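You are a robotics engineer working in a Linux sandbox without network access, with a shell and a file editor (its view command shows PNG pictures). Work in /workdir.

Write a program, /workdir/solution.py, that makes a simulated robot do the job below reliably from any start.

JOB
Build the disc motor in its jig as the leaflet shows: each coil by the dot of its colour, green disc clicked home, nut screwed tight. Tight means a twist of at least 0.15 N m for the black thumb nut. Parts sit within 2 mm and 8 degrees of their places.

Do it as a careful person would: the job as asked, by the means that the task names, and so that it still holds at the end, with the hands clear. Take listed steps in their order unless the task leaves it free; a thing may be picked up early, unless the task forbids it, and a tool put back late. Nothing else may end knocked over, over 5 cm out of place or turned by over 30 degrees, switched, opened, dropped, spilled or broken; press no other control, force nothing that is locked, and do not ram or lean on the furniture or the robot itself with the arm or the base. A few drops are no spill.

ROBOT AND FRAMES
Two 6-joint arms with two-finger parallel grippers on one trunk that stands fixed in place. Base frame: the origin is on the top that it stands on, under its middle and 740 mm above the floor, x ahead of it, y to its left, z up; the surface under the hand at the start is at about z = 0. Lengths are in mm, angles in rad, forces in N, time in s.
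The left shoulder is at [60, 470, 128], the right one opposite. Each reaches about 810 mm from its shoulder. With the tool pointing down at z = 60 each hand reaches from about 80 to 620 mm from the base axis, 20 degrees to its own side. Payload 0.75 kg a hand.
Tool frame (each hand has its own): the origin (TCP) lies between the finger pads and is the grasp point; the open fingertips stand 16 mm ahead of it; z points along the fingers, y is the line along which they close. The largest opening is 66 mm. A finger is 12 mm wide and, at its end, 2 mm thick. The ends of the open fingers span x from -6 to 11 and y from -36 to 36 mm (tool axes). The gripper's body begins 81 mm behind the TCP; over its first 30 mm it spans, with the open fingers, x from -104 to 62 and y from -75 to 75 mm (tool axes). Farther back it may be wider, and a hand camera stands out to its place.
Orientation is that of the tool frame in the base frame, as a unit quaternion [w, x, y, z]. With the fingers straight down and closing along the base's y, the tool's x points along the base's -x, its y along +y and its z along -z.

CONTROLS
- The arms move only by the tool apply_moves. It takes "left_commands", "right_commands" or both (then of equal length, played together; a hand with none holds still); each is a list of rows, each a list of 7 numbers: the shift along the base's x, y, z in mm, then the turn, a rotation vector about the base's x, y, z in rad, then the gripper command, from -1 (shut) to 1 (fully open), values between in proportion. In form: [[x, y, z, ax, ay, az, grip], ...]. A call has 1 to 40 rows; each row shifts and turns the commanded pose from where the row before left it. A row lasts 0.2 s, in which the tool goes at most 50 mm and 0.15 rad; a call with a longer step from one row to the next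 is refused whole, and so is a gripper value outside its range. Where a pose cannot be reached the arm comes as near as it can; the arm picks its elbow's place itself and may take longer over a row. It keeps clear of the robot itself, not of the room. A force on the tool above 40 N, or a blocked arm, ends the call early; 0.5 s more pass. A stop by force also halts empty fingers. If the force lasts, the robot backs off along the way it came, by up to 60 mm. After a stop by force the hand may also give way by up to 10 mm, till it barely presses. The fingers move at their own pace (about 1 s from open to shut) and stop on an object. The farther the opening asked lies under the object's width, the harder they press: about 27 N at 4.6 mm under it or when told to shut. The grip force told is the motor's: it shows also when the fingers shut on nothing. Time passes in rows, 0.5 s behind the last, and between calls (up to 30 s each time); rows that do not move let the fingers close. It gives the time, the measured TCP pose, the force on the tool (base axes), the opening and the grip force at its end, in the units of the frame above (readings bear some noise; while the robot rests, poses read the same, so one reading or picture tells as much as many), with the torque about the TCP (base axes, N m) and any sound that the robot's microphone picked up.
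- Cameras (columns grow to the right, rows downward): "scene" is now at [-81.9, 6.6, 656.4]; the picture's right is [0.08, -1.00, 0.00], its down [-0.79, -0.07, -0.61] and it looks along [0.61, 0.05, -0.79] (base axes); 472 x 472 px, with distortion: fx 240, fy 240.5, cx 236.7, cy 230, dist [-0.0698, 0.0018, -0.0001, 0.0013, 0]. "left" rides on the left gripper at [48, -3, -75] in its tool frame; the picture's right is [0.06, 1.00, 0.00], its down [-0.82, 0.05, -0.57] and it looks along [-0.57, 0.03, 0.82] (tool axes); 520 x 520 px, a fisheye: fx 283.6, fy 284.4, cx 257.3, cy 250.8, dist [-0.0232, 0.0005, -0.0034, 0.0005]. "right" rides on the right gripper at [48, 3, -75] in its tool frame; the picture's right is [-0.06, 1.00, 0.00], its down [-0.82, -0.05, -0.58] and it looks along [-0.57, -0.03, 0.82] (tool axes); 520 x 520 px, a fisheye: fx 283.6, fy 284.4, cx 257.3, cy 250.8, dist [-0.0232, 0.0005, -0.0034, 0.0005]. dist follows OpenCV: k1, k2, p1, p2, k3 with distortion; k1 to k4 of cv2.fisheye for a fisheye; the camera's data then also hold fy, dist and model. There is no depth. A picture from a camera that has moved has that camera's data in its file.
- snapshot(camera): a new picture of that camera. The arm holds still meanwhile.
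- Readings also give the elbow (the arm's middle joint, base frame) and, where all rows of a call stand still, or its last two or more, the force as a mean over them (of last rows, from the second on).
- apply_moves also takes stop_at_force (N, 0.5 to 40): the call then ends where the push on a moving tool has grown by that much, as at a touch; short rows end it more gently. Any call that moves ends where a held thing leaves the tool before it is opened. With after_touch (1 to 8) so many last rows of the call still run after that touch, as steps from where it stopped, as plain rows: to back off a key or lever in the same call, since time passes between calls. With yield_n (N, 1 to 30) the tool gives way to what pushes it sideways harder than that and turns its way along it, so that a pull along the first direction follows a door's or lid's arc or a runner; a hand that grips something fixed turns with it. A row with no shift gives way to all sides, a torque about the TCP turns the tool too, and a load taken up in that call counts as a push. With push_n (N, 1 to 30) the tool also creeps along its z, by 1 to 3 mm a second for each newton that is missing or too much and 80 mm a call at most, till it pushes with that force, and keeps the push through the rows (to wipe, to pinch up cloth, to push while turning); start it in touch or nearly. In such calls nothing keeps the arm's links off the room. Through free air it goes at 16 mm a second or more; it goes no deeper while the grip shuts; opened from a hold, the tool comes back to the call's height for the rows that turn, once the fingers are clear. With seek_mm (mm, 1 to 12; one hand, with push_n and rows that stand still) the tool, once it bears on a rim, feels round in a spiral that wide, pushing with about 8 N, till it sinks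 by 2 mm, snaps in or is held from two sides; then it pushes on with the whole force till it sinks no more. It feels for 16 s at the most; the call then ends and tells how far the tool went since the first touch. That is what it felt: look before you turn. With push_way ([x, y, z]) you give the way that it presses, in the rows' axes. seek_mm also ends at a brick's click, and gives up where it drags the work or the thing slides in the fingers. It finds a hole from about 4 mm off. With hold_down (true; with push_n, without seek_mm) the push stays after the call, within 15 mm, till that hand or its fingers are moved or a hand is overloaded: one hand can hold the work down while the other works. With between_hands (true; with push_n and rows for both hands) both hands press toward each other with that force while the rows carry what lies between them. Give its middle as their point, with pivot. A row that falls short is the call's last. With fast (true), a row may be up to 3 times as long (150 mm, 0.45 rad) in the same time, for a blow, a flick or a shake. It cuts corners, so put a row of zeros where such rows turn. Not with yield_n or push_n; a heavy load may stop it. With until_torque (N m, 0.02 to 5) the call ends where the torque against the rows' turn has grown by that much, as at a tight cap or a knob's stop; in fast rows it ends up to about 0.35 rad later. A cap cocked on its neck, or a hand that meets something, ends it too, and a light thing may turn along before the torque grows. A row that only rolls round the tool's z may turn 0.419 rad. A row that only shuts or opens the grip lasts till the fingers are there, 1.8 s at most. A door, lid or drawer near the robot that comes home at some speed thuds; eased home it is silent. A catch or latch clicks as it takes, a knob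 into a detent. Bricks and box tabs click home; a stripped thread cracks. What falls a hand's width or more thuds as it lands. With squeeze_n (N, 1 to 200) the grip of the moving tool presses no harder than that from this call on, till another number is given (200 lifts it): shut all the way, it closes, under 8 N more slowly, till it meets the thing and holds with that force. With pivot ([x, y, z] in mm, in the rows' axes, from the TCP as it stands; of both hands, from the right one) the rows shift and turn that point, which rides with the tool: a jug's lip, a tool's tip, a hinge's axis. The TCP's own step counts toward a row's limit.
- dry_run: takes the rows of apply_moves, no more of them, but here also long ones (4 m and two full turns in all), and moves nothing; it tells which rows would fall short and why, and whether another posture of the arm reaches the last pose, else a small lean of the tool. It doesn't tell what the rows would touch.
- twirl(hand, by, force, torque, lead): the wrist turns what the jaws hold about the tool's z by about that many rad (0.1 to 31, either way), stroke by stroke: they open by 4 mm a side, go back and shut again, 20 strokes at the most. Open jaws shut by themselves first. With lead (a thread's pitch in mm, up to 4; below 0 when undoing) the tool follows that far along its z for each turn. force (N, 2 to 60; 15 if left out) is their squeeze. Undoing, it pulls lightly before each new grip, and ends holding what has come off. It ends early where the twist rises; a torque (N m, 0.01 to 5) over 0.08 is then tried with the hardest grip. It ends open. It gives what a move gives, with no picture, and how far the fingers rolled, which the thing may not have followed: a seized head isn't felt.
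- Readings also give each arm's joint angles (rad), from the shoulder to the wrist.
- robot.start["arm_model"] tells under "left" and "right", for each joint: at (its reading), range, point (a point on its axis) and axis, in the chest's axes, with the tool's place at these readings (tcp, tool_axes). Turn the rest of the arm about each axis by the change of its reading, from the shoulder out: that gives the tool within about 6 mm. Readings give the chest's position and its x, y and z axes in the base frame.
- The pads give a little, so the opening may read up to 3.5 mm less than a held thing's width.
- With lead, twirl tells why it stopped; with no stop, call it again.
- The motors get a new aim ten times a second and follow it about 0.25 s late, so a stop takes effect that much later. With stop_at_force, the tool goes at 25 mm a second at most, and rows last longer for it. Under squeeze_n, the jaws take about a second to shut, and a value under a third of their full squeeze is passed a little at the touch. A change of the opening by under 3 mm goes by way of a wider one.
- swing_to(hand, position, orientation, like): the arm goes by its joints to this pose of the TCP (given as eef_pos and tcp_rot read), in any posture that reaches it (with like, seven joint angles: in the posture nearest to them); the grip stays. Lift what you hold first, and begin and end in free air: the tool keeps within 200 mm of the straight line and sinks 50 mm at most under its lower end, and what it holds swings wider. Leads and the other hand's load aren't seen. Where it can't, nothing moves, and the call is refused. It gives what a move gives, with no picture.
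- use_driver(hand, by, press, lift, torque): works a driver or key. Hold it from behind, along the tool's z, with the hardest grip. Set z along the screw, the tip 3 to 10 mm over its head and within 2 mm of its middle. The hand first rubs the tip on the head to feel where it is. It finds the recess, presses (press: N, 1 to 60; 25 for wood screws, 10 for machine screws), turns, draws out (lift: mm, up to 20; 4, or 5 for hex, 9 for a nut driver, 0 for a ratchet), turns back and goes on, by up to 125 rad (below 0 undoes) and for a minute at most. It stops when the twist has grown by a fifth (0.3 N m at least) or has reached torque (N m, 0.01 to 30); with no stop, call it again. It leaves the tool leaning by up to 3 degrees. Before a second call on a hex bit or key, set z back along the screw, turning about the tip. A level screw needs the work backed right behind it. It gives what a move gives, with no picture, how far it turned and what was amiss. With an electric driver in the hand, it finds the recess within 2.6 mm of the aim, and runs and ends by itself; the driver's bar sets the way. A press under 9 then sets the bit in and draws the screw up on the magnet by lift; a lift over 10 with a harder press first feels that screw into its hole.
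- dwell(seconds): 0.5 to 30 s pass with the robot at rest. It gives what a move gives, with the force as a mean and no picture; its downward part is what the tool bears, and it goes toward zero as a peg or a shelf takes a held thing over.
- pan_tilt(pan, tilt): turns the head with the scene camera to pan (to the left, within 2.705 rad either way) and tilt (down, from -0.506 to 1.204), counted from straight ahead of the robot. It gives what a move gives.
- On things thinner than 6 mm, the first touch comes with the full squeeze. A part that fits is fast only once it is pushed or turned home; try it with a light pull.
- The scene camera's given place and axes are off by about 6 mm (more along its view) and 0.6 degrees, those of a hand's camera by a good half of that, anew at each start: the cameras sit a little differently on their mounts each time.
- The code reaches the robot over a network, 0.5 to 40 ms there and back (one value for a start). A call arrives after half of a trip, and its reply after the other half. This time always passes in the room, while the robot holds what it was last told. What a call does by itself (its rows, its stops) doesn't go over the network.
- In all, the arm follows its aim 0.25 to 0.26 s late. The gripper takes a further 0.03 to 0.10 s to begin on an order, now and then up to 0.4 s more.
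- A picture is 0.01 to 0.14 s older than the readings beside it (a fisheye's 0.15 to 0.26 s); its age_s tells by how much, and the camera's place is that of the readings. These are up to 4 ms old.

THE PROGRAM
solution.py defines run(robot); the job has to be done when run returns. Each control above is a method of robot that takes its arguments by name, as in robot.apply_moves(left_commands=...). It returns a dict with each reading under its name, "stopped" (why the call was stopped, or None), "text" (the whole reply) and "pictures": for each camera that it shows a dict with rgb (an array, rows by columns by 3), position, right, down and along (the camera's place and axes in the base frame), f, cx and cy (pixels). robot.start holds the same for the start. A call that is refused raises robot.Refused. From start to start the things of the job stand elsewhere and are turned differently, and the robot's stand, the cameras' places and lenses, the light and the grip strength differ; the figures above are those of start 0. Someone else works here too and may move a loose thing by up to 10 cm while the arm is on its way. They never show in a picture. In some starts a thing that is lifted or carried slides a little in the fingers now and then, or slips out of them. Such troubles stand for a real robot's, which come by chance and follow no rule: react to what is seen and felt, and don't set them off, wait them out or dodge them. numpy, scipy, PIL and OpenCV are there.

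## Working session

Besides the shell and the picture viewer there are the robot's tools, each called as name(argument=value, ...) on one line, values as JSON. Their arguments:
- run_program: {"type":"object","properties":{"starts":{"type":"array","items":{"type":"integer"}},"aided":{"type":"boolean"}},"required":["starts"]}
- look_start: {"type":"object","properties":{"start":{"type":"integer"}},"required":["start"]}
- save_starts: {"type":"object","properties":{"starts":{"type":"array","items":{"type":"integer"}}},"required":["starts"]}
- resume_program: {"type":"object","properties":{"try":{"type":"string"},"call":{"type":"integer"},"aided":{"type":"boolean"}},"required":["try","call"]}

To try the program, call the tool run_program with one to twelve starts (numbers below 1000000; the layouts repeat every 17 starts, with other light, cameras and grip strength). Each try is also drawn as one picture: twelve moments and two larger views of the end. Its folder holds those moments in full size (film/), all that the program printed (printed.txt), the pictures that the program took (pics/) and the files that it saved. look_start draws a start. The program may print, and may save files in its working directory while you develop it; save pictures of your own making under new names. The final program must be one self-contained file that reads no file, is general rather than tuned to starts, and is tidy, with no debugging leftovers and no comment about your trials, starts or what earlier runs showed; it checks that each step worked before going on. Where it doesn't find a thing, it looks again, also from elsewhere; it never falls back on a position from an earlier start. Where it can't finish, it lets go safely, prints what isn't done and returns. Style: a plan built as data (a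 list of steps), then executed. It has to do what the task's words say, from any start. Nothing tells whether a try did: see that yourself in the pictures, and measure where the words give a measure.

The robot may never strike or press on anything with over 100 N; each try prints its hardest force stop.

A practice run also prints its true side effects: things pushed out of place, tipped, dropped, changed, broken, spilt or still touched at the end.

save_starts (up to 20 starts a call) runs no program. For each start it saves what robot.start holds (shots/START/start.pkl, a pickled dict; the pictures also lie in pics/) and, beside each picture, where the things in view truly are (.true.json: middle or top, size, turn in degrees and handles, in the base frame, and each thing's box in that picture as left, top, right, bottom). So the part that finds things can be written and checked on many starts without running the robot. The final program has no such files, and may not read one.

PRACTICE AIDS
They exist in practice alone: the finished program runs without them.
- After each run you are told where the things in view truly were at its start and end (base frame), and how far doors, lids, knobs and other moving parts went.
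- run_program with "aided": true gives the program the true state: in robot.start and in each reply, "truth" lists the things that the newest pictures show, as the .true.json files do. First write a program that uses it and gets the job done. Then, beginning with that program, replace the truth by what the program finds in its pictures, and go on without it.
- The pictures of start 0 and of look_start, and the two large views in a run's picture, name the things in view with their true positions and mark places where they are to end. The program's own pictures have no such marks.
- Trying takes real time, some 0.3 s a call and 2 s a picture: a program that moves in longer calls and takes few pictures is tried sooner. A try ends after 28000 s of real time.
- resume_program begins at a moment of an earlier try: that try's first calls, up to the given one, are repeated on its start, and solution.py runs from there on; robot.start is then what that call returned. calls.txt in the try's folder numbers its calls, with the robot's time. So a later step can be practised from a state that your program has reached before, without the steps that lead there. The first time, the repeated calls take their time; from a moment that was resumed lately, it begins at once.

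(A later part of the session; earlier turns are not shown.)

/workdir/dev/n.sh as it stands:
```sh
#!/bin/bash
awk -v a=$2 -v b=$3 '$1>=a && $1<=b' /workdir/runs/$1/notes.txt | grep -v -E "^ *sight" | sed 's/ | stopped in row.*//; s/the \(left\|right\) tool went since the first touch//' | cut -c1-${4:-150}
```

run_program(starts=[47,48,49,50,53,55,61,62,71])

```text
start 47: the program ran to its end; ended at 764 s after 463 calls; force stops 0; side effects: none; picture: runs/032_start47/film.png
truly, at the start (base frame, mm): red motor coil middle [458.0, 31.0, 25.0], turned 50.0 degrees; yellow motor coil middle [268.0, 88.0, 25.0], turned -123.0 degrees; blue motor coil middle [359.0, 45.0, 25.0], turned -90.0 degrees; red motor coil middle [342.0, 133.0, 25.0], turned 4.0 degrees; yellow motor coil middle [232.0, -42.0, 25.0], turned 180.0 degrees; blue motor coil middle [464.0, 84.0, 25.0], turned 14.0 degrees; steel thrust bearing middle [462.0, 153.0, 20.0], turned -16.0 degrees; motor rotor middle [362.0, -231.0, 32.0], turned -16.0 degrees; brass collar middle [191.0, 107.0, 5.0], turned 78.0 degrees; green contact disc middle [203.0, -258.0, 18.0], turned 38.0 degrees; black thumb nut middle [403.0, 196.0, 22.0], turned -137.0 degrees; motor stator middle [359.0, -75.0, 58.0], turned -90.0 degrees; motor board middle [359.0, -75.0, 12.0], turned -90.0 degrees; blue work shirt middle [326.0, 388.0, 44.0], its own corners (two of the hem, then the upper outer ends) [[233.0, 380.0, 3.0], [336.0, 405.0, 2.0], [245.0, 264.0, 12.0], [258.0, 447.0, 1.0]], the middle of its top edge [434.0, 356.0, 5.0], 12% lying open; motor leaflet middle [623.0, -87.0, 133.0], turned -91.0 degrees
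truly, at the end (base frame, mm): red motor coil middle [358.0, -116.0, 35.0], turned 89.0 degrees; yellow motor coil middle [324.0, -55.0, 35.0], turned 151.0 degrees; blue motor coil middle [324.0, -96.0, 35.0], turned -150.0 degrees; red motor coil middle [359.0, -36.0, 35.0], turned -90.0 degrees; yellow motor coil middle [393.0, -96.0, 35.0], turned -30.0 degrees; motor rotor middle [358.0, -76.0, 65.0], turned 0.0 degrees; brass collar middle [358.0, -76.0, 87.0], turned 76.0 degrees; green contact disc middle [359.0, -75.0, 51.0], turned 127.0 degrees; black thumb nut middle [359.0, -75.0, 99.0], turned 170.0 degrees; blue work shirt middle [326.0, 388.0, 44.0], its own corners (two of the hem, then the upper outer ends) [[233.0, 380.0, 3.0], [336.0, 405.0, 2.0], [245.0, 264.0, 12.0], [258.0, 447.0, 1.0]], the middle of its top edge [434.0, 356.0, 5.0], 12% lying open; grey work shirt middle [338.0, -521.0, 46.0], its own corners (two of the hem, then the upper outer ends) [[433.0, -563.0, 2.0], [404.0, -545.0, 2.0], [435.0, -482.0, 31.0], [433.0, -494.0, 4.0]], the middle of its top edge [280.0, -499.0, 80.0], 12% lying open; motor stator middle [359.0, -75.0, 58.0], turned -90.0 degrees; motor board middle [359.0, -75.0, 12.0], turned -90.0 degrees
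The motor is built and its nut is tight.
1423 s;  ; seeks 1

start 48: the program ran to its end; ended at 644 s after 292 calls; force stops 0; side effects: none; picture: runs/032_start48/film.png
truly, at the start (base frame, mm): red motor coil middle [445.0, 32.0, 25.0], turned 116.0 degrees; yellow motor coil middle [249.0, 96.0, 25.0], turned 46.0 degrees; blue motor coil middle [359.0, 45.0, 25.0], turned -90.0 degrees; red motor coil middle [374.0, 87.0, 25.0], turned 165.0 degrees; yellow motor coil middle [241.0, -19.0, 25.0], turned -111.0 degrees; blue motor coil middle [480.0, 107.0, 25.0], turned 67.0 degrees; steel thrust bearing middle [414.0, 220.0, 5.0], turned -79.0 degrees; motor rotor middle [374.0, -308.0, 32.0], turned 169.0 degrees; brass collar middle [200.0, 118.0, 5.0], turned -4.0 degrees; green contact disc middle [209.0, -227.0, 19.0], turned 117.0 degrees; black thumb nut middle [457.0, 173.0, 22.0], turned -26.0 degrees; blue work shirt middle [326.0, 388.0, 44.0], its own corners (two of the hem, then the upper outer ends) [[233.0, 380.0, 3.0], [336.0, 405.0, 2.0], [245.0, 264.0, 12.0], [258.0, 447.0, 1.0]], the middle of its top edge [434.0, 356.0, 5.0], 12% lying open; motor stator middle [359.0, -75.0, 58.0], turned -90.0 degrees; motor board middle [359.0, -75.0, 12.0], turned -90.0 degrees; motor leaflet middle [617.0, -36.0, 133.0], turned -91.0 degrees
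truly, at the end (base frame, mm): red motor coil middle [360.0, -116.0, 35.0], turned 90.0 degrees; yellow motor coil middle [249.0, 96.0, 25.0], turned 46.0 degrees; blue motor coil middle [394.0, -56.0, 35.0], turned -150.0 degrees; red motor coil middle [360.0, -36.0, 35.0], turned 90.0 degrees; yellow motor coil middle [394.0, -96.0, 35.0], turned -30.0 degrees; blue motor coil middle [480.0, 107.0, 25.0], turned 67.0 degrees; steel thrust bearing middle [414.0, 220.0, 5.0], turned -79.0 degrees; motor rotor middle [374.0, -308.0, 32.0], turned 169.0 degrees; brass collar middle [200.0, 118.0, 5.0], turned -4.0 degrees; green contact disc middle [209.0, -227.0, 19.0], turned 117.0 degrees; black thumb nut middle [457.0, 173.0, 22.0], turned -26.0 degrees; blue work shirt middle [326.0, 388.0, 44.0], its own corners (two of the hem, then the upper outer ends) [[233.0, 380.0, 3.0], [336.0, 405.0, 2.0], [245.0, 264.0, 12.0], [258.0, 447.0, 1.0]], the middle of its top edge [434.0, 356.0, 5.0], 12% lying open; grey work shirt middle [338.0, -521.0, 46.0], its own corners (two of the hem, then the upper outer ends) [[433.0, -563.0, 2.0], [404.0, -545.0, 2.0], [435.0, -482.0, 31.0], [433.0, -494.0, 4.0]], the middle of its top edge [280.0, -499.0, 80.0], 12% lying open; motor stator middle [359.0, -75.0, 58.0], turned -90.0 degrees; motor board middle [359.0, -75.0, 12.0], turned -90.0 degrees
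Stopped at the red coil: no loose red coil is to be seen.
Not done: red coil, yellow coil, blue coil, green disc, bearing, rotor, collar, nut
1006 s; 68 it slid in the fingers; 206 it is not on its seat ; seeks 2

start 49: the program ran to its end; ended at 746 s after 447 calls; force stops 0; side effects: none; picture: runs/032_start49/film.png
truly, at the start (base frame, mm): red motor coil middle [429.0, 45.0, 25.0], turned -90.0 degrees; yellow motor coil middle [194.0, 80.0, 10.0], turned 40.0 degrees; blue motor coil middle [359.0, 45.0, 25.0], turned -90.0 degrees; red motor coil middle [380.0, 99.0, 25.0], turned 50.0 degrees; yellow motor coil middle [303.0, 64.0, 25.0], turned 163.0 degrees; blue motor coil middle [429.0, 105.0, 25.0], turned -90.0 degrees; steel thrust bearing middle [262.0, -18.0, 20.0], turned -52.0 degrees; motor rotor middle [431.0, -240.0, 32.0], turned -90.0 degrees; brass collar middle [476.0, 39.0, 20.0], turned -124.0 degrees; green contact disc middle [231.0, -238.0, 22.0], turned -138.0 degrees; black thumb nut middle [400.0, 156.0, 22.0], turned -25.0 degrees; motor stator middle [359.0, -75.0, 58.0], turned -90.0 degrees; motor board middle [359.0, -75.0, 12.0], turned -90.0 degrees; motor leaflet middle [619.0, -72.0, 133.0], turned -88.0 degrees; blue work shirt middle [325.0, 388.0, 44.0], its own corners (two of the hem, then the upper outer ends) [[233.0, 380.0, 3.0], [336.0, 406.0, 2.0], [245.0, 264.0, 12.0], [258.0, 447.0, 1.0]], the middle of its top edge [434.0, 356.0, 5.0], 12% lying open
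truly, at the end (base frame, mm): red motor coil middle [359.0, -35.0, 35.0], turned -90.0 degrees; yellow motor coil middle [393.0, -95.0, 35.0], turned 147.0 degrees; red motor coil middle [358.0, -115.0, 35.0], turned 90.0 degrees; blue motor coil middle [324.0, -96.0, 35.0], turned -150.0 degrees; motor rotor middle [358.0, -76.0, 65.0], turned -60.0 degrees; brass collar middle [359.0, -76.0, 87.0], turned -129.0 degrees; green contact disc middle [359.0, -75.0, 51.0], turned -124.0 degrees; black thumb nut middle [359.0, -75.0, 99.0], turned -59.0 degrees; blue work shirt middle [325.0, 388.0, 44.0], its own corners (two of the hem, then the upper outer ends) [[233.0, 380.0, 3.0], [336.0, 406.0, 2.0], [245.0, 264.0, 12.0], [258.0, 447.0, 1.0]], the middle of its top edge [434.0, 356.0, 5.0], 12% lying open; grey work shirt middle [338.0, -521.0, 46.0], its own corners (two of the hem, then the upper outer ends) [[433.0, -563.0, 2.0], [404.0, -545.0, 2.0], [435.0, -481.0, 31.0], [433.0, -494.0, 4.0]], the middle of its top edge [280.0, -499.0, 80.0], 12% lying open; motor stator middle [359.0, -75.0, 58.0], turned -90.0 degrees; motor board middle [359.0, -75.0, 12.0], turned -90.0 degrees
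The motor is built and its nut is tight.
1376 s;  ; seeks 6

start 50: the program ran to its end; ended at 761 s after 434 calls; force stops 0; side effects: none; picture: runs/032_start50/film.png
truly, at the start (base frame, mm): red motor coil middle [457.0, 32.0, 25.0], turned 141.0 degrees; yellow motor coil middle [234.0, 123.0, 25.0], turned 169.0 degrees; blue motor coil middle [346.0, 73.0, 25.0], turned -156.0 degrees; red motor coil middle [362.0, 130.0, 25.0], turned -73.0 degrees; yellow motor coil middle [238.0, 55.0, 25.0], turned -71.0 degrees; blue motor coil middle [429.0, 105.0, 25.0], turned -90.0 degrees; steel thrust bearing middle [374.0, 179.0, 20.0], turned 54.0 degrees; motor rotor middle [431.0, -240.0, 32.0], turned -90.0 degrees; brass collar middle [240.0, -42.0, 20.0], turned 92.0 degrees; green contact disc middle [205.0, -243.0, 18.0], turned -159.0 degrees; black thumb nut middle [478.0, 218.0, 7.0], turned 100.0 degrees; motor stator middle [359.0, -75.0, 58.0], turned -90.0 degrees; motor board middle [359.0, -75.0, 12.0], turned -90.0 degrees; motor leaflet middle [629.0, -120.0, 133.0], turned -91.0 degrees; blue work shirt middle [325.0, 388.0, 44.0], its own corners (two of the hem, then the upper outer ends) [[233.0, 380.0, 3.0], [336.0, 406.0, 2.0], [245.0, 264.0, 12.0], [258.0, 447.0, 1.0]], the middle of its top edge [434.0, 356.0, 5.0], 12% lying open
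truly, at the end (base frame, mm): red motor coil middle [359.0, -116.0, 35.0], turned 91.0 degrees; yellow motor coil middle [324.0, -55.0, 35.0], turned 150.0 degrees; blue motor coil middle [324.0, -95.0, 35.0], turned -149.0 degrees; red motor coil middle [359.0, -35.0, 35.0], turned -90.0 degrees; yellow motor coil middle [393.0, -95.0, 35.0], turned -30.0 degrees; motor rotor middle [358.0, -75.0, 65.0], turned -45.0 degrees; brass collar middle [359.0, -76.0, 87.0], turned 77.0 degrees; green contact disc middle [359.0, -75.0, 51.0], turned -68.0 degrees; black thumb nut middle [359.0, -75.0, 99.0], turned 171.0 degrees; blue work shirt middle [325.0, 388.0, 44.0], its own corners (two of the hem, then the upper outer ends) [[233.0, 380.0, 3.0], [336.0, 406.0, 2.0], [245.0, 264.0, 12.0], [258.0, 447.0, 1.0]], the middle of its top edge [434.0, 356.0, 5.0], 12% lying open; grey work shirt middle [338.0, -521.0, 46.0], its own corners (two of the hem, then the upper outer ends) [[433.0, -563.0, 2.0], [404.0, -545.0, 2.0], [435.0, -481.0, 31.0], [433.0, -494.0, 4.0]], the middle of its top edge [280.0, -499.0, 80.0], 12% lying open; motor stator middle [359.0, -75.0, 58.0], turned -90.0 degrees; motor board middle [359.0, -75.0, 12.0], turned -90.0 degrees
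The motor is built and its nut is tight.
1332 s; 342 the right arm was stopped on ; seeks 4

start 53: the program ran to its end; ended at 856 s after 505 calls; force stops 1, the hardest at 40 N; side effects: none; picture: runs/032_start53/film.png
truly, at the start (base frame, mm): red motor coil middle [407.0, 62.0, 25.0], turned -13.0 degrees; yellow motor coil middle [302.0, 82.0, 25.0], turned 94.0 degrees; blue motor coil middle [329.0, 33.0, 25.0], turned -170.0 degrees; red motor coil middle [330.0, 124.0, 25.0], turned 95.0 degrees; yellow motor coil middle [196.0, 47.0, 12.0], turned -100.0 degrees; blue motor coil middle [429.0, 105.0, 25.0], turned -90.0 degrees; steel thrust bearing middle [204.0, -140.0, 5.0], turned 62.0 degrees; motor rotor middle [456.0, -307.0, 32.0], turned -87.0 degrees; brass collar middle [202.0, -9.0, 5.0], turned 146.0 degrees; green contact disc middle [287.0, -240.0, 22.0], turned -90.0 degrees; black thumb nut middle [429.0, 170.0, 22.0], turned -90.0 degrees; motor stator middle [359.0, -75.0, 58.0], turned -90.0 degrees; motor board middle [359.0, -75.0, 12.0], turned -90.0 degrees; blue work shirt middle [325.0, 388.0, 44.0], its own corners (two of the hem, then the upper outer ends) [[233.0, 380.0, 3.0], [336.0, 406.0, 2.0], [245.0, 264.0, 12.0], [258.0, 447.0, 1.0]], the middle of its top edge [434.0, 356.0, 5.0], 12% lying open; motor leaflet middle [626.0, -7.0, 133.0], turned -91.0 degrees
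truly, at the end (base frame, mm): yellow motor coil middle [393.0, -95.0, 35.0], turned 150.0 degrees; red motor coil middle [359.0, -115.0, 35.0], turned 90.0 degrees; blue motor coil middle [324.0, -95.0, 35.0], turned -150.0 degrees; motor rotor middle [359.0, -75.0, 65.0], turned -72.0 degrees; brass collar middle [358.0, -76.0, 87.0], turned -170.0 degrees; green contact disc middle [359.0, -75.0, 51.0], turned -90.0 degrees; black thumb nut middle [359.0, -75.0, 99.0], turned -145.0 degrees; blue work shirt middle [325.0, 388.0, 44.0], its own corners (two of the hem, then the upper outer ends) [[233.0, 380.0, 3.0], [336.0, 406.0, 2.0], [245.0, 264.0, 12.0], [258.0, 447.0, 1.0]], the middle of its top edge [434.0, 356.0, 5.0], 12% lying open; grey work shirt middle [338.0, -521.0, 46.0], its own corners (two of the hem, then the upper outer ends) [[433.0, -563.0, 2.0], [404.0, -545.0, 2.0], [435.0, -481.0, 31.0], [433.0, -494.0, 4.0]], the middle of its top edge [280.0, -499.0, 80.0], 12% lying open; motor stator middle [359.0, -75.0, 58.0], turned -90.0 degrees; motor board middle [359.0, -75.0, 12.0], turned -90.0 degrees
The motor is built and its nut is tight.
1452 s; 243 the left arm was stopped on  ; seeks 3

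start 55: the program ran to its end; ended at 879 s after 464 calls; force stops 0; side effects: none; picture: runs/032_start55/film.png
truly, at the start (base frame, mm): red motor coil middle [393.0, 59.0, 25.0], turned 73.0 degrees; yellow motor coil middle [199.0, 126.0, 25.0], turned -18.0 degrees; blue motor coil middle [309.0, 45.0, 25.0], turned -90.0 degrees; red motor coil middle [268.0, 179.0, 25.0], turned 159.0 degrees; yellow motor coil middle [154.0, 41.0, 16.0], turned -179.0 degrees; blue motor coil middle [398.0, 108.0, 25.0], turned -18.0 degrees; steel thrust bearing middle [140.0, -140.0, 5.0], turned -13.0 degrees; motor rotor middle [375.0, -303.0, 33.0], turned -164.0 degrees; brass collar middle [249.0, 95.0, 20.0], turned -6.0 degrees; green contact disc middle [192.0, -285.0, 22.0], turned -69.0 degrees; black thumb nut middle [352.0, 237.0, 7.0], turned 15.0 degrees; motor stator middle [309.0, -75.0, 58.0], turned -90.0 degrees; motor board middle [309.0, -75.0, 12.0], turned -90.0 degrees; blue work shirt middle [275.0, 388.0, 44.0], its own corners (two of the hem, then the upper outer ends) [[183.0, 380.0, 3.0], [286.0, 406.0, 2.0], [195.0, 264.0, 12.0], [208.0, 447.0, 1.0]], the middle of its top edge [384.0, 356.0, 5.0], 12% lying open; motor leaflet middle [575.0, -86.0, 133.0], turned -92.0 degrees
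truly, at the end (base frame, mm): red motor coil middle [308.0, -115.0, 35.0], turned 90.0 degrees; yellow motor coil middle [343.0, -96.0, 35.0], turned -30.0 degrees; blue motor coil middle [343.0, -55.0, 35.0], turned 30.0 degrees; red motor coil middle [309.0, -36.0, 35.0], turned 90.0 degrees; yellow motor coil middle [274.0, -55.0, 35.0], turned -30.0 degrees; blue motor coil middle [274.0, -96.0, 35.0], turned -150.0 degrees; motor rotor middle [308.0, -75.0, 65.0], turned -134.0 degrees; brass collar middle [308.0, -76.0, 87.0], turned -18.0 degrees; green contact disc middle [309.0, -75.0, 51.0], turned -9.0 degrees; black thumb nut middle [309.0, -75.0, 99.0], turned 108.0 degrees; blue work shirt middle [275.0, 388.0, 44.0], its own corners (two of the hem, then the upper outer ends) [[183.0, 380.0, 3.0], [286.0, 406.0, 2.0], [195.0, 264.0, 12.0], [208.0, 447.0, 1.0]], the middle of its top edge [384.0, 356.0, 5.0], 12% lying open; grey work shirt middle [288.0, -521.0, 46.0], its own corners (two of the hem, then the upper outer ends) [[383.0, -563.0, 2.0], [354.0, -545.0, 2.0], [385.0, -481.0, 31.0], [383.0, -494.0, 4.0]], the middle of its top edge [230.0, -499.0, 80.0], 12% lying open; motor stator middle [309.0, -75.0, 58.0], turned -90.0 degrees; motor board middle [309.0, -75.0, 12.0], turned -90.0 degrees
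The motor is built and its nut is tight.
1501 s; 171 it is no longer where it was ; seeks 5

start 61: the program ran to its end; ended at 941 s after 509 calls; force stops 0; side effects: none; picture: runs/032_start61/film.png
truly, at the start (base frame, mm): red motor coil middle [371.0, 63.0, 25.0], turned 85.0 degrees; yellow motor coil middle [228.0, 90.0, 25.0], turned -105.0 degrees; blue motor coil middle [313.0, 69.0, 25.0], turned -54.0 degrees; red motor coil middle [314.0, 138.0, 25.0], turned 82.0 degrees; yellow motor coil middle [193.0, -5.0, 10.0], turned 116.0 degrees; blue motor coil middle [424.0, 135.0, 25.0], turned -150.0 degrees; steel thrust bearing middle [254.0, 179.0, 20.0], turned -11.0 degrees; motor rotor middle [434.0, -313.0, 32.0], turned -87.0 degrees; brass collar middle [471.0, -57.0, 20.0], turned 151.0 degrees; green contact disc middle [202.0, -208.0, 18.0], turned -46.0 degrees; black thumb nut middle [401.0, 197.0, 22.0], turned 87.0 degrees; motor stator middle [359.0, -75.0, 58.0], turned -90.0 degrees; motor board middle [359.0, -75.0, 12.0], turned -90.0 degrees; blue work shirt middle [326.0, 388.0, 44.0], its own corners (two of the hem, then the upper outer ends) [[233.0, 380.0, 3.0], [336.0, 405.0, 2.0], [245.0, 264.0, 12.0], [258.0, 447.0, 1.0]], the middle of its top edge [434.0, 356.0, 5.0], 12% lying open; motor leaflet middle [631.0, -91.0, 133.0], turned -88.0 degrees
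truly, at the end (base frame, mm): red motor coil middle [359.0, -115.0, 35.0], turned 88.0 degrees; yellow motor coil middle [393.0, -95.0, 35.0], turned -31.0 degrees; yellow motor coil middle [324.0, -55.0, 35.0], turned 150.0 degrees; blue motor coil middle [324.0, -95.0, 35.0], turned -150.0 degrees; motor rotor middle [358.0, -76.0, 65.0], turned 1.0 degrees; brass collar middle [358.0, -76.0, 87.0], turned 167.0 degrees; green contact disc middle [359.0, -75.0, 51.0], turned -60.0 degrees; black thumb nut middle [359.0, -75.0, 99.0], turned 48.0 degrees; blue work shirt middle [326.0, 388.0, 44.0], its own corners (two of the hem, then the upper outer ends) [[233.0, 380.0, 3.0], [336.0, 405.0, 2.0], [245.0, 264.0, 12.0], [258.0, 447.0, 1.0]], the middle of its top edge [434.0, 356.0, 5.0], 12% lying open; grey work shirt middle [338.0, -521.0, 46.0], its own corners (two of the hem, then the upper outer ends) [[433.0, -563.0, 2.0], [404.0, -545.0, 2.0], [435.0, -482.0, 31.0], [433.0, -494.0, 4.0]], the middle of its top edge [280.0, -499.0, 80.0], 12% lying open; motor stator middle [359.0, -75.0, 58.0], turned -90.0 degrees; motor board middle [359.0, -75.0, 12.0], turned -90.0 degrees
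The motor is built and its nut is tight.
1648 s; 207 it slid in the fingers ; seeks 7

start 62: the program ran to its end; ended at 814 s after 457 calls; force stops 0; side effects: none; picture: runs/032_start62/film.png
truly, at the start (base frame, mm): red motor coil middle [462.0, -41.0, 25.0], turned 4.0 degrees; yellow motor coil middle [289.0, 105.0, 25.0], turned -90.0 degrees; blue motor coil middle [359.0, 45.0, 25.0], turned -90.0 degrees; red motor coil middle [359.0, 105.0, 25.0], turned -90.0 degrees; yellow motor coil middle [197.0, -1.0, 13.0], turned -83.0 degrees; blue motor coil middle [451.0, 60.0, 25.0], turned 51.0 degrees; steel thrust bearing middle [191.0, 60.0, 5.0], turned 56.0 degrees; motor rotor middle [433.0, -254.0, 34.0], turned 11.0 degrees; brass collar middle [333.0, 147.0, 20.0], turned -2.0 degrees; green contact disc middle [250.0, -299.0, 22.0], turned -173.0 degrees; black thumb nut middle [459.0, 169.0, 22.0], turned -5.0 degrees; motor stator middle [359.0, -75.0, 58.0], turned -90.0 degrees; motor board middle [359.0, -75.0, 12.0], turned -90.0 degrees; blue work shirt middle [326.0, 388.0, 44.0], its own corners (two of the hem, then the upper outer ends) [[233.0, 380.0, 3.0], [336.0, 405.0, 2.0], [245.0, 264.0, 12.0], [258.0, 447.0, 1.0]], the middle of its top edge [434.0, 356.0, 5.0], 12% lying open; motor leaflet middle [619.0, -78.0, 133.0], turned -90.0 degrees
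truly, at the end (base frame, mm): red motor coil middle [359.0, -116.0, 35.0], turned 90.0 degrees; yellow motor coil middle [393.0, -96.0, 35.0], turned -29.0 degrees; yellow motor coil middle [324.0, -56.0, 35.0], turned -29.0 degrees; blue motor coil middle [324.0, -96.0, 35.0], turned 30.0 degrees; motor rotor middle [358.0, -76.0, 65.0], turned 26.0 degrees; brass collar middle [359.0, -76.0, 87.0], turned 26.0 degrees; green contact disc middle [359.0, -76.0, 51.0], turned -65.0 degrees; black thumb nut middle [359.0, -76.0, 99.0], turned -29.0 degrees; blue work shirt middle [326.0, 388.0, 44.0], its own corners (two of the hem, then the upper outer ends) [[233.0, 380.0, 3.0], [336.0, 405.0, 2.0], [245.0, 264.0, 12.0], [258.0, 447.0, 1.0]], the middle of its top edge [434.0, 356.0, 5.0], 12% lying open; grey work shirt middle [338.0, -521.0, 46.0], its own corners (two of the hem, then the upper outer ends) [[433.0, -563.0, 2.0], [404.0, -545.0, 2.0], [435.0, -482.0, 31.0], [433.0, -494.0, 4.0]], the middle of its top edge [280.0, -499.0, 80.0], 12% lying open; motor stator middle [359.0, -76.0, 58.0], turned -90.0 degrees; motor board middle [359.0, -75.0, 12.0], turned -90.0 degrees
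The motor is built and its nut is tight.
1419 s;  ; seeks 3

start 71: the program ran to its end; ended at 755 s after 427 calls; force stops 0; side effects: none; picture: runs/032_start71/film.png
truly, at the start (base frame, mm): red motor coil middle [423.0, -2.0, 25.0], turned -94.0 degrees; yellow motor coil middle [256.0, 116.0, 25.0], turned -70.0 degrees; blue motor coil middle [321.0, 32.0, 25.0], turned 96.0 degrees; red motor coil middle [312.0, 82.0, 25.0], turned 136.0 degrees; yellow motor coil middle [177.0, 46.0, 25.0], turned 142.0 degrees; blue motor coil middle [357.0, 137.0, 25.0], turned 31.0 degrees; steel thrust bearing middle [171.0, 114.0, 20.0], turned 27.0 degrees; motor rotor middle [378.0, -306.0, 32.0], turned -138.0 degrees; brass collar middle [215.0, -1.0, 20.0], turned -35.0 degrees; green contact disc middle [179.0, -284.0, 22.0], turned 101.0 degrees; black thumb nut middle [427.0, 172.0, 22.0], turned -147.0 degrees; motor stator middle [309.0, -75.0, 58.0], turned -90.0 degrees; motor board middle [309.0, -75.0, 12.0], turned -90.0 degrees; blue work shirt middle [276.0, 387.0, 44.0], its own corners (two of the hem, then the upper outer ends) [[183.0, 380.0, 3.0], [286.0, 405.0, 2.0], [195.0, 264.0, 12.0], [208.0, 447.0, 1.0]], the middle of its top edge [384.0, 356.0, 5.0], 12% lying open; motor leaflet middle [579.0, -51.0, 133.0], turned -92.0 degrees
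truly, at the end (base frame, mm): red motor coil middle [308.0, -115.0, 35.0], turned -90.0 degrees; red motor coil middle [309.0, -35.0, 35.0], turned 91.0 degrees; yellow motor coil middle [343.0, -95.0, 35.0], turned 150.0 degrees; blue motor coil middle [274.0, -95.0, 35.0], turned 31.0 degrees; motor rotor middle [309.0, -75.0, 65.0], turned -108.0 degrees; brass collar middle [309.0, -75.0, 87.0], turned 8.0 degrees; green contact disc middle [309.0, -75.0, 51.0], turned 160.0 degrees; black thumb nut middle [309.0, -75.0, 99.0], turned -157.0 degrees; blue work shirt middle [276.0, 387.0, 44.0], its own corners (two of the hem, then the upper outer ends) [[183.0, 380.0, 3.0], [286.0, 405.0, 2.0], [195.0, 264.0, 12.0], [208.0, 447.0, 1.0]], the middle of its top edge [384.0, 356.0, 5.0], 12% lying open; grey work shirt middle [288.0, -521.0, 46.0], its own corners (two of the hem, then the upper outer ends) [[383.0, -563.0, 2.0], [354.0, -545.0, 2.0], [385.0, -482.0, 31.0], [383.0, -494.0, 4.0]], the middle of its top edge [230.0, -499.0, 80.0], 12% lying open; motor stator middle [309.0, -75.0, 58.0], turned -90.0 degrees; motor board middle [309.0, -75.0, 12.0], turned -90.0 degrees
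The motor is built and its nut is tight.
1463 s;  ; seeks 7
```

```bash
cd /workdir && ls && wc -l src/*.py && dev/n.sh 032_start48 185 292
```

```text
dev
pics
runs
shots
solution.py
src
src_v1
src_v2
src_v3
start0
  122 src/00_head.py
  258 src/10_view.py
  176 src/20_kit.py
  123 src/30_arm.py
   88 src/40_find.py
  215 src/50_motion.py
   89 src/60_room.py
  183 src/65_search.py
  187 src/70_plan.py
  187 src/80_bench.py
  299 src/90_fit.py
 1927 total
  187 held [ 0.4  2.3 -1.4 -0.   0.1 -2.3] 0.45 25.1
  189 held [-0.1  0.4  0.1 -0.1 -0.  -1.6] 0.41 25.1
  193 settled [-0.2  0.5 20.7  0.3  0.6  0.1]
  193    at [-0.2  0.5 20.7  0.3  0.6  0.1]
  194    at [-0.4  0.5  9.5  1.2  0.6 -0.4]
  195    at [ 0.3 -0.1  3.8  1.8  0.2 -0.8]
  196    at [ 0.3  0.   3.9  2.1 -0.2 -0.9]
  198 held [ 0.3  0.3 -0.7 -0.   0.1  0.2] 0.39 25.1
  198    at [ 0.2 -0.4  4.7  2.3 -0.4 -1.1]
  202 check [-0.1 -0.4  1.5  0.2 -0.3 -1.9] 0.45
  204 check [ 0.4 -0.7  0.  -0.5  0.1  0.5] 0.53
  206 check [ 1.  -0.7 -0.1 -0.  -0.4 -0.5] 0.5
  206 SETBACK it is not on its seat
  211 seen red coil [ 0.8 38.9 34.4] 179.81 0.53 False
  215 seen nut [ 1.  45.5 31.3] 179.86 0.46 True
  217 seen red coil [ 1.  39.5 34.4] 179.94 0.5 False
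  221 seen red coil [ 0.9 38.8 34.5] 179.46 0.36 True
  245 seen red coil [ 0.9 39.  34.4] 179.86 0.63 False
  251 seen red coil [ 1.1 38.7 34.5] 179.62 0.63 False
  255 seen nut [ 0.5 38.9 36.9] 149.08 0.39 True
```

```bash
cd /workdir && cat src/90_fit.py
```

```text
# ---------------------------------------------------------------- mounting a part

ROUGHLY = np.array([1.2, 1.2, 4, 0.025, 0.025, 0.03])
CLOSELY = np.array([0.7, 0.7, 2.5, 0.02, 0.02, 0.025])
FINELY = np.array([0.4, 0.4, 2.2, 0.014, 0.014, 0.016])
CARRIES_PER_STEP = 14
WRIST_DRAG = 0.05
NUT_TORQUE = 0.26
NUT_PITCH = 1.0
NUT_TRAVEL = 6.0
NUT_STROKES = 14


def has_slid(hold, before):
    change = hold.minus(before)
    return norm(change[:3]) > 4 or norm(change[3:]) > 5 * DEG


class Mounting:
    """The work on one step of the plan."""

    def __init__(self, bench, step):
        self.bench, self.step, self.kind = bench, step, step.kind
        self.goal = Goal(step.seat, evenly(2 if step.kind.keyed else 24), step.entry + 12, True, step.kind is NUT)
        self.arm = self.part = self.hold = None
        self.failed_grasps = []
        self.thread_left = NUT_TRAVEL

    def carry_out(self):
        trouble = Setback("it could not be brought into a good grip")
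        for _ in range(CARRIES_PER_STEP):
            parts = self.bench.find(self.kind)
            try:
                if self.carry([part for part in parts if outside_box(part.middle, JIG_HALF) < 0] or parts):
                    self.part.pose, self.part.merit, self.part.mounted = self.step.seat, 1.0, True
                    return
            except Setback as setback:
                self.bench.note('SETBACK', str(setback))
                trouble = setback
                self.recover()
        raise trouble

    def carry(self, parts):
        """Moves the handiest part once: onto its seat if it can be held for that, else to a better place."""
        move, self.part = min(((self.move_for(part), part) for part in parts), key=lambda pair: pair[0].cost)
        if self.step.fastening == "rest" and self.step.seats(self.part.pose):
            return True
        if not move.arm:
            raise Setback("there is no way to take it as it lies")
        self.arm, guided = move.arm, self.step.guides(self.part.pose)
        self.arm.heard_snap = False
        self.bench.note('==', self.kind.name, move.arm.side, move.cost, 'slant', 180 - move.hold.tilt / DEG, move.final, self.part.middle, move.target.p)
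        self.take(move)
        if guided:
            self.arm.press(self.hold, 10)
        else:
            move = self.lift(move)
            if not move.final:
                self.set_down(move.target, sure=not move.makeshift and self.part.pose.tilt < 20 * DEG)
                return False
            self.thread_on(move.target)
        {"rest": self.release, "click": self.click, "screw": self.screw}[self.step.fastening]()
        return True

    def move_for(self, part):
        step, planner = self.step, self.planner(part)
        if not step.guides(part.pose):
            return planner.next_move(part.pose, self.goal)
        if step.fastening != "rest":
            part.pose = step.seat.raised(max(step.offset(part.pose)[2], 0))
        return planner.carries(planner.picks(part.pose), self.goal)

    def planner(self, part):
        return Planner(self.bench.arms, self.bench.obstacles(part), self.kind, self.failed_grasps)

    @property
    def held(self):
        return self.arm.tool @ self.hold

    def recover(self):
        """Sets the part down if it is still held; else lifts the hand clear and looks at the place."""
        if self.hold:
            with suppress(Setback):
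                self.check_grip()
                self.arm.rise(20)
                self.inspect()
                move = self.planner(self.part).put_aside(Move(0, self.arm, self.hold), self.part.middle)
                self.set_down(move.target or self.part.pose, sure=False)
                return
        place = self.part.middle
        if self.hold:
            place = self.held.p
            with suppress(Setback):
                self.let_go()
        self.bench.lose(self.part, place)
        self.bench.look_over(self.bench.lost_at[self.kind][-1], 200)

    def take(self, move):
        """Looks at the part from just above it, goes down and grips it."""
        def short():
            return (arm.tool @ move.hold).p[2] - part.pose.p[2]

        bench, arm, kind, part = self.bench, self.arm, self.kind, self.part
        hover = np.ptp(part.pose.outer(kind.skin)[:, 2]) + 16 if kind.small else np.ptp(kind.grip_levels) + 18
        bench.make_way(arm)
        arm.grip = move.opening
        bench.travel(arm, part.pose.raised(hover) @ move.hold.inverse(), rest=2)
        view = arm.picture()
        seen = Search(view, bench.obstacles(part), bench.blockers(part)).confirm(kind, part.pose)
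        bench.note('hover', seen.pose.minus(part.pose), seen.merit, view=view, kind=kind, hold=arm.tool.inverse() @ seen.pose)
        if seen.merit < PRESENT:
            raise Setback("it is no longer where it was seen")
        part.pose = seen.pose
        self.failed_grasps.append(part.pose @ move.hold.inverse())
        arm.settle(move.hold, part.pose.raised(hover - 8), ROUGHLY)
        arm.straight(part.pose.raised(5) @ move.hold.inverse(), pace=6)
        arm.settle(move.hold, part.pose.raised(5), CLOSELY)
        for _ in range(2):
            if short() > -0.5 and not arm.bears:
                arm.sink(move.hold, min(short(), 7) + 2)
        bench.note('at part', (arm.tool @ move.hold).minus(part.pose))
        if short() > 5:
            raise Setback("the fingers do not get down beside it")
        self.hold = arm.tool.inverse() @ part.pose
        arm.set_grip(0)
        self.check_grip()
        self.failed_grasps.pop()

    def lift(self, move):
        """Lifts the part; if it sits otherwise in the fingers than planned, the carry is planned anew."""
        self.arm.rise(22)
        self.inspect()
        if not has_slid(self.hold, move.hold):
            return move
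        anew = self.planner(self.part).next_move(self.part.pose, self.goal, Move(0, self.arm, self.hold))
        if anew.arm and not move.makeshift:
            return anew
        if move.final:
            raise Setback("there is no way to go on with it as it is held")
        target = move.target @ move.hold.inverse() @ self.hold
        target = target.raised(self.kind.lowest(move.target) - self.kind.lowest(target))
        return Move(0, target=target, makeshift=True)

    def check_grip(self):
        if abs(self.arm.opening + 2.5 - self.kind.width_in(self.hold)) > 6:
            raise Setback("it is not between the fingers")

    def inspect(self):
        """Sees how the part sits in the fingers."""
        self.check_grip()
        view = self.arm.picture()
        fit = Search(view, self.bench.obstacles(self.part)).in_fingers(self.kind, self.arm.tool, self.hold)
        self.bench.note('held', (self.arm.tool.inverse() @ fit.pose).minus(self.hold), fit.support, self.arm.opening, view=view, kind=self.kind, hold=self.arm.tool.inverse() @ fit.pose)
        if fit.support > PRESENT:
            self.hold = self.arm.tool.inverse() @ fit.pose
        return view

    def bring(self, target):
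        self.bench.travel(self.arm, target @ self.hold.inverse(), self.hold.outer(self.kind.skin), self.part, rest=2)
        return self.inspect()

    def let_go(self):
        arm, self.hold = self.arm, None
        arm.press(FINGERTIPS, 0)
        arm.set_grip(arm.opening + 9)
        arm.rise(32)

    def set_down(self, target, sure):
        """Puts the part down; unless it is sure to stand as it was put, it will be examined anew."""
        arm, part = self.arm, self.part
        self.bring(target.raised(22))
        for height in (13, 6):
            if not arm.bears:
                arm.straight(target.raised(height) @ self.hold.inverse(), pace=8)
        arm.settle(self.hold, target.raised(6), ROUGHLY)
        if arm.bears:
            sure = False
        else:
            arm.sink(self.hold, self.held.p[2] - target.p[2] + 3)
        self.bench.note('down', self.held.minus(target))
        part.pose = Pose((*self.held.p[:2], target.p[2]), target.R)
        part.merit, part.examined = 1.0 if sure else LIKELY, sure
        self.let_go()

    def thread_on(self, seat):
        """Slides the held part over its post or the shaft, as far down as it goes freely."""
        bench, arm, entry = self.bench, self.arm, self.step.entry
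        taken = self.hold
        for _ in range(3):
            view = self.bring(seat.raised(entry + 12))
            if has_slid(self.hold, taken):
                raise Setback("it slid in the fingers")
            if self.kind.keyed:
                blockers = [*bench.blockers(self.part), Part(self.kind, self.held).blocker]
                bench.sight_stator(arm, view, Pose(), 0.5, blockers)
            arm.straight(seat.raised(entry + 5) @ self.hold.inverse(), pace=6)
            arm.settle(self.hold, seat.raised(entry + 5), FINELY)
            bench.note('settled', self.held.minus(seat))
            if self.slide_down(seat):
                return
            arm.rise(self.step.mouth + 10 - self.held.p[2])
        raise Setback("it does not go down to its seat")

    def slide_down(self, seat):
        """Goes down stage by stage, and feels round for the way on wherever the part bears before it is guided."""
        def height():
            self.bench.note('   at', self.held.minus(seat))
            return self.held.p[2] - seat.p[2]

        arm, step, level, seeks = self.arm, self.step, self.step.entry, 2
        arm.sink(self.hold, height() - level + 6)
        while (now := height()) > 3 and not arm.heard_snap:
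            if now < level - 2.5 and step.fastening != "screw":
                if now > 11:
                    arm.straight(seat.raised(max(now - 12, 5)) @ self.hold.inverse(), pace=5, free=False)
                else:
                    arm.sink(self.hold, now + 2)
            elif now < step.guided:
                break
            elif seeks:
                seeks -= 1
                arm.seek(3)
                self.bench.note('SEEK', extra(arm.reply))
                self.check_grip()
            else:
                return False
            level = now
        arm.press(self.hold, 6)
        self.inspect()
        return arm.heard_snap or height() < step.guided + 1 and self.held.tilt < 14 * DEG

    def click(self):
        """Presses till the snap is heard; a disc that is home already shows that by its height."""
        for force in (10, 16, 24):
            self.arm.press(self.hold, force)
            self.bench.note('click', force, self.arm.heard_snap, self.held.p)
            if self.arm.heard_snap:
                break
        home = self.arm.heard_snap or self.held.p[2] < self.step.seat.p[2] + 1
        self.let_go()
        if not home:
            raise Setback("it does not click home")

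    def screw(self):
        """Turns the nut down stroke by stroke, till it is at the end of its thread and withstands the twist."""
        arm, foot = self.arm, np.array([*self.held.p[:2], self.step.seat.p[2]])
        self.part.pose, self.hold, drags = self.held, None, [WRIST_DRAG]
        for _ in range(NUT_STROKES):
            start, wanted = arm.q[5], NUT_TORQUE + np.mean(drags)
            firm = arm.wind(wanted) > 0.85 * wanted
            self.bench.note('stroke', firm, arm.q[5] - start, arm.twist, arm.tool.outer(TIP * UP), 180 - arm.tool.tilt / DEG, arm.opening, arm.reply['time'])
            self.thread_left = max(self.thread_left - NUT_PITCH * (arm.q[5] - start) / (2 * np.pi), 0)
            if firm and self.thread_left < 1.5:
                self.let_go()
                return
            arm.press(FINGERTIPS, 0)
            arm.set_grip(self.kind.grip_width + 16)
            arm.roll(-STROKE_END - arm.q[5], 0.4)
            drags.append(-arm.twist)
            upright = leaning(heading(-arm.tool.R[:, 0]), 0)
            arm.settle(Pose(TIP * UP), Pose(foot + self.thread_left * UP, upright), CLOSELY)
            self.bench.note('centred', drags[-1], arm.tool.outer(TIP * UP), arm.reply['time'])
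            arm.set_grip(0)
            if arm.opening < self.kind.grip_width - 6:
                break
        self.let_go()
        raise Setback("it does not tighten")

    def release(self):
        """Lets go, and sees that the part stays on its seat; in doubt, looks from other sides as well."""
        def shows_it_seated(view):
            search = Search(view, bench.obstacles(part), bench.blockers(part))
            seen = max((search.confirm(self.kind, seat.raised(height), 1.5) for height in np.arange(0, 21, 2.5)),
                       key=lambda seen: seen.merit - 0.005 * seen.pose.p[2])
            bench.note('check', seen.pose.minus(seat), seen.merit, view=view, kind=self.kind, hold=self.arm.tool.inverse() @ seen.pose)
            return seen.merit > PRESENT and self.step.seats(way_round(self.kind, seen.pose, [search]))

        bench, part, seat = self.bench, self.part, self.step.seat
        part.pose = seat
        self.let_go()
        further_views = (bench.look_at(self.arm, part.middle, 150, swing * DEG) for swing in (-50, 50))
        if not (shows_it_seated(self.arm.picture()) or any(map(shows_it_seated, further_views))):
            raise Setback("it is not on its seat")


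def run(robot):
    bench, pending = Bench(robot), list(PLAN)
    try:
        bench.set_up()
        while pending:
            Mounting(bench, pending[0]).carry_out()
            pending.pop(0)
        print("The motor is built and its nut is tight.")
    except Setback as setback:
        print(f"Stopped at the {pending[0].kind.name}: {setback}.")
        print("Not done:", ", ".join(step.kind.name for step in pending))
    for arm in bench.arms:
        with suppress(Setback):
            bench.park(arm)
```

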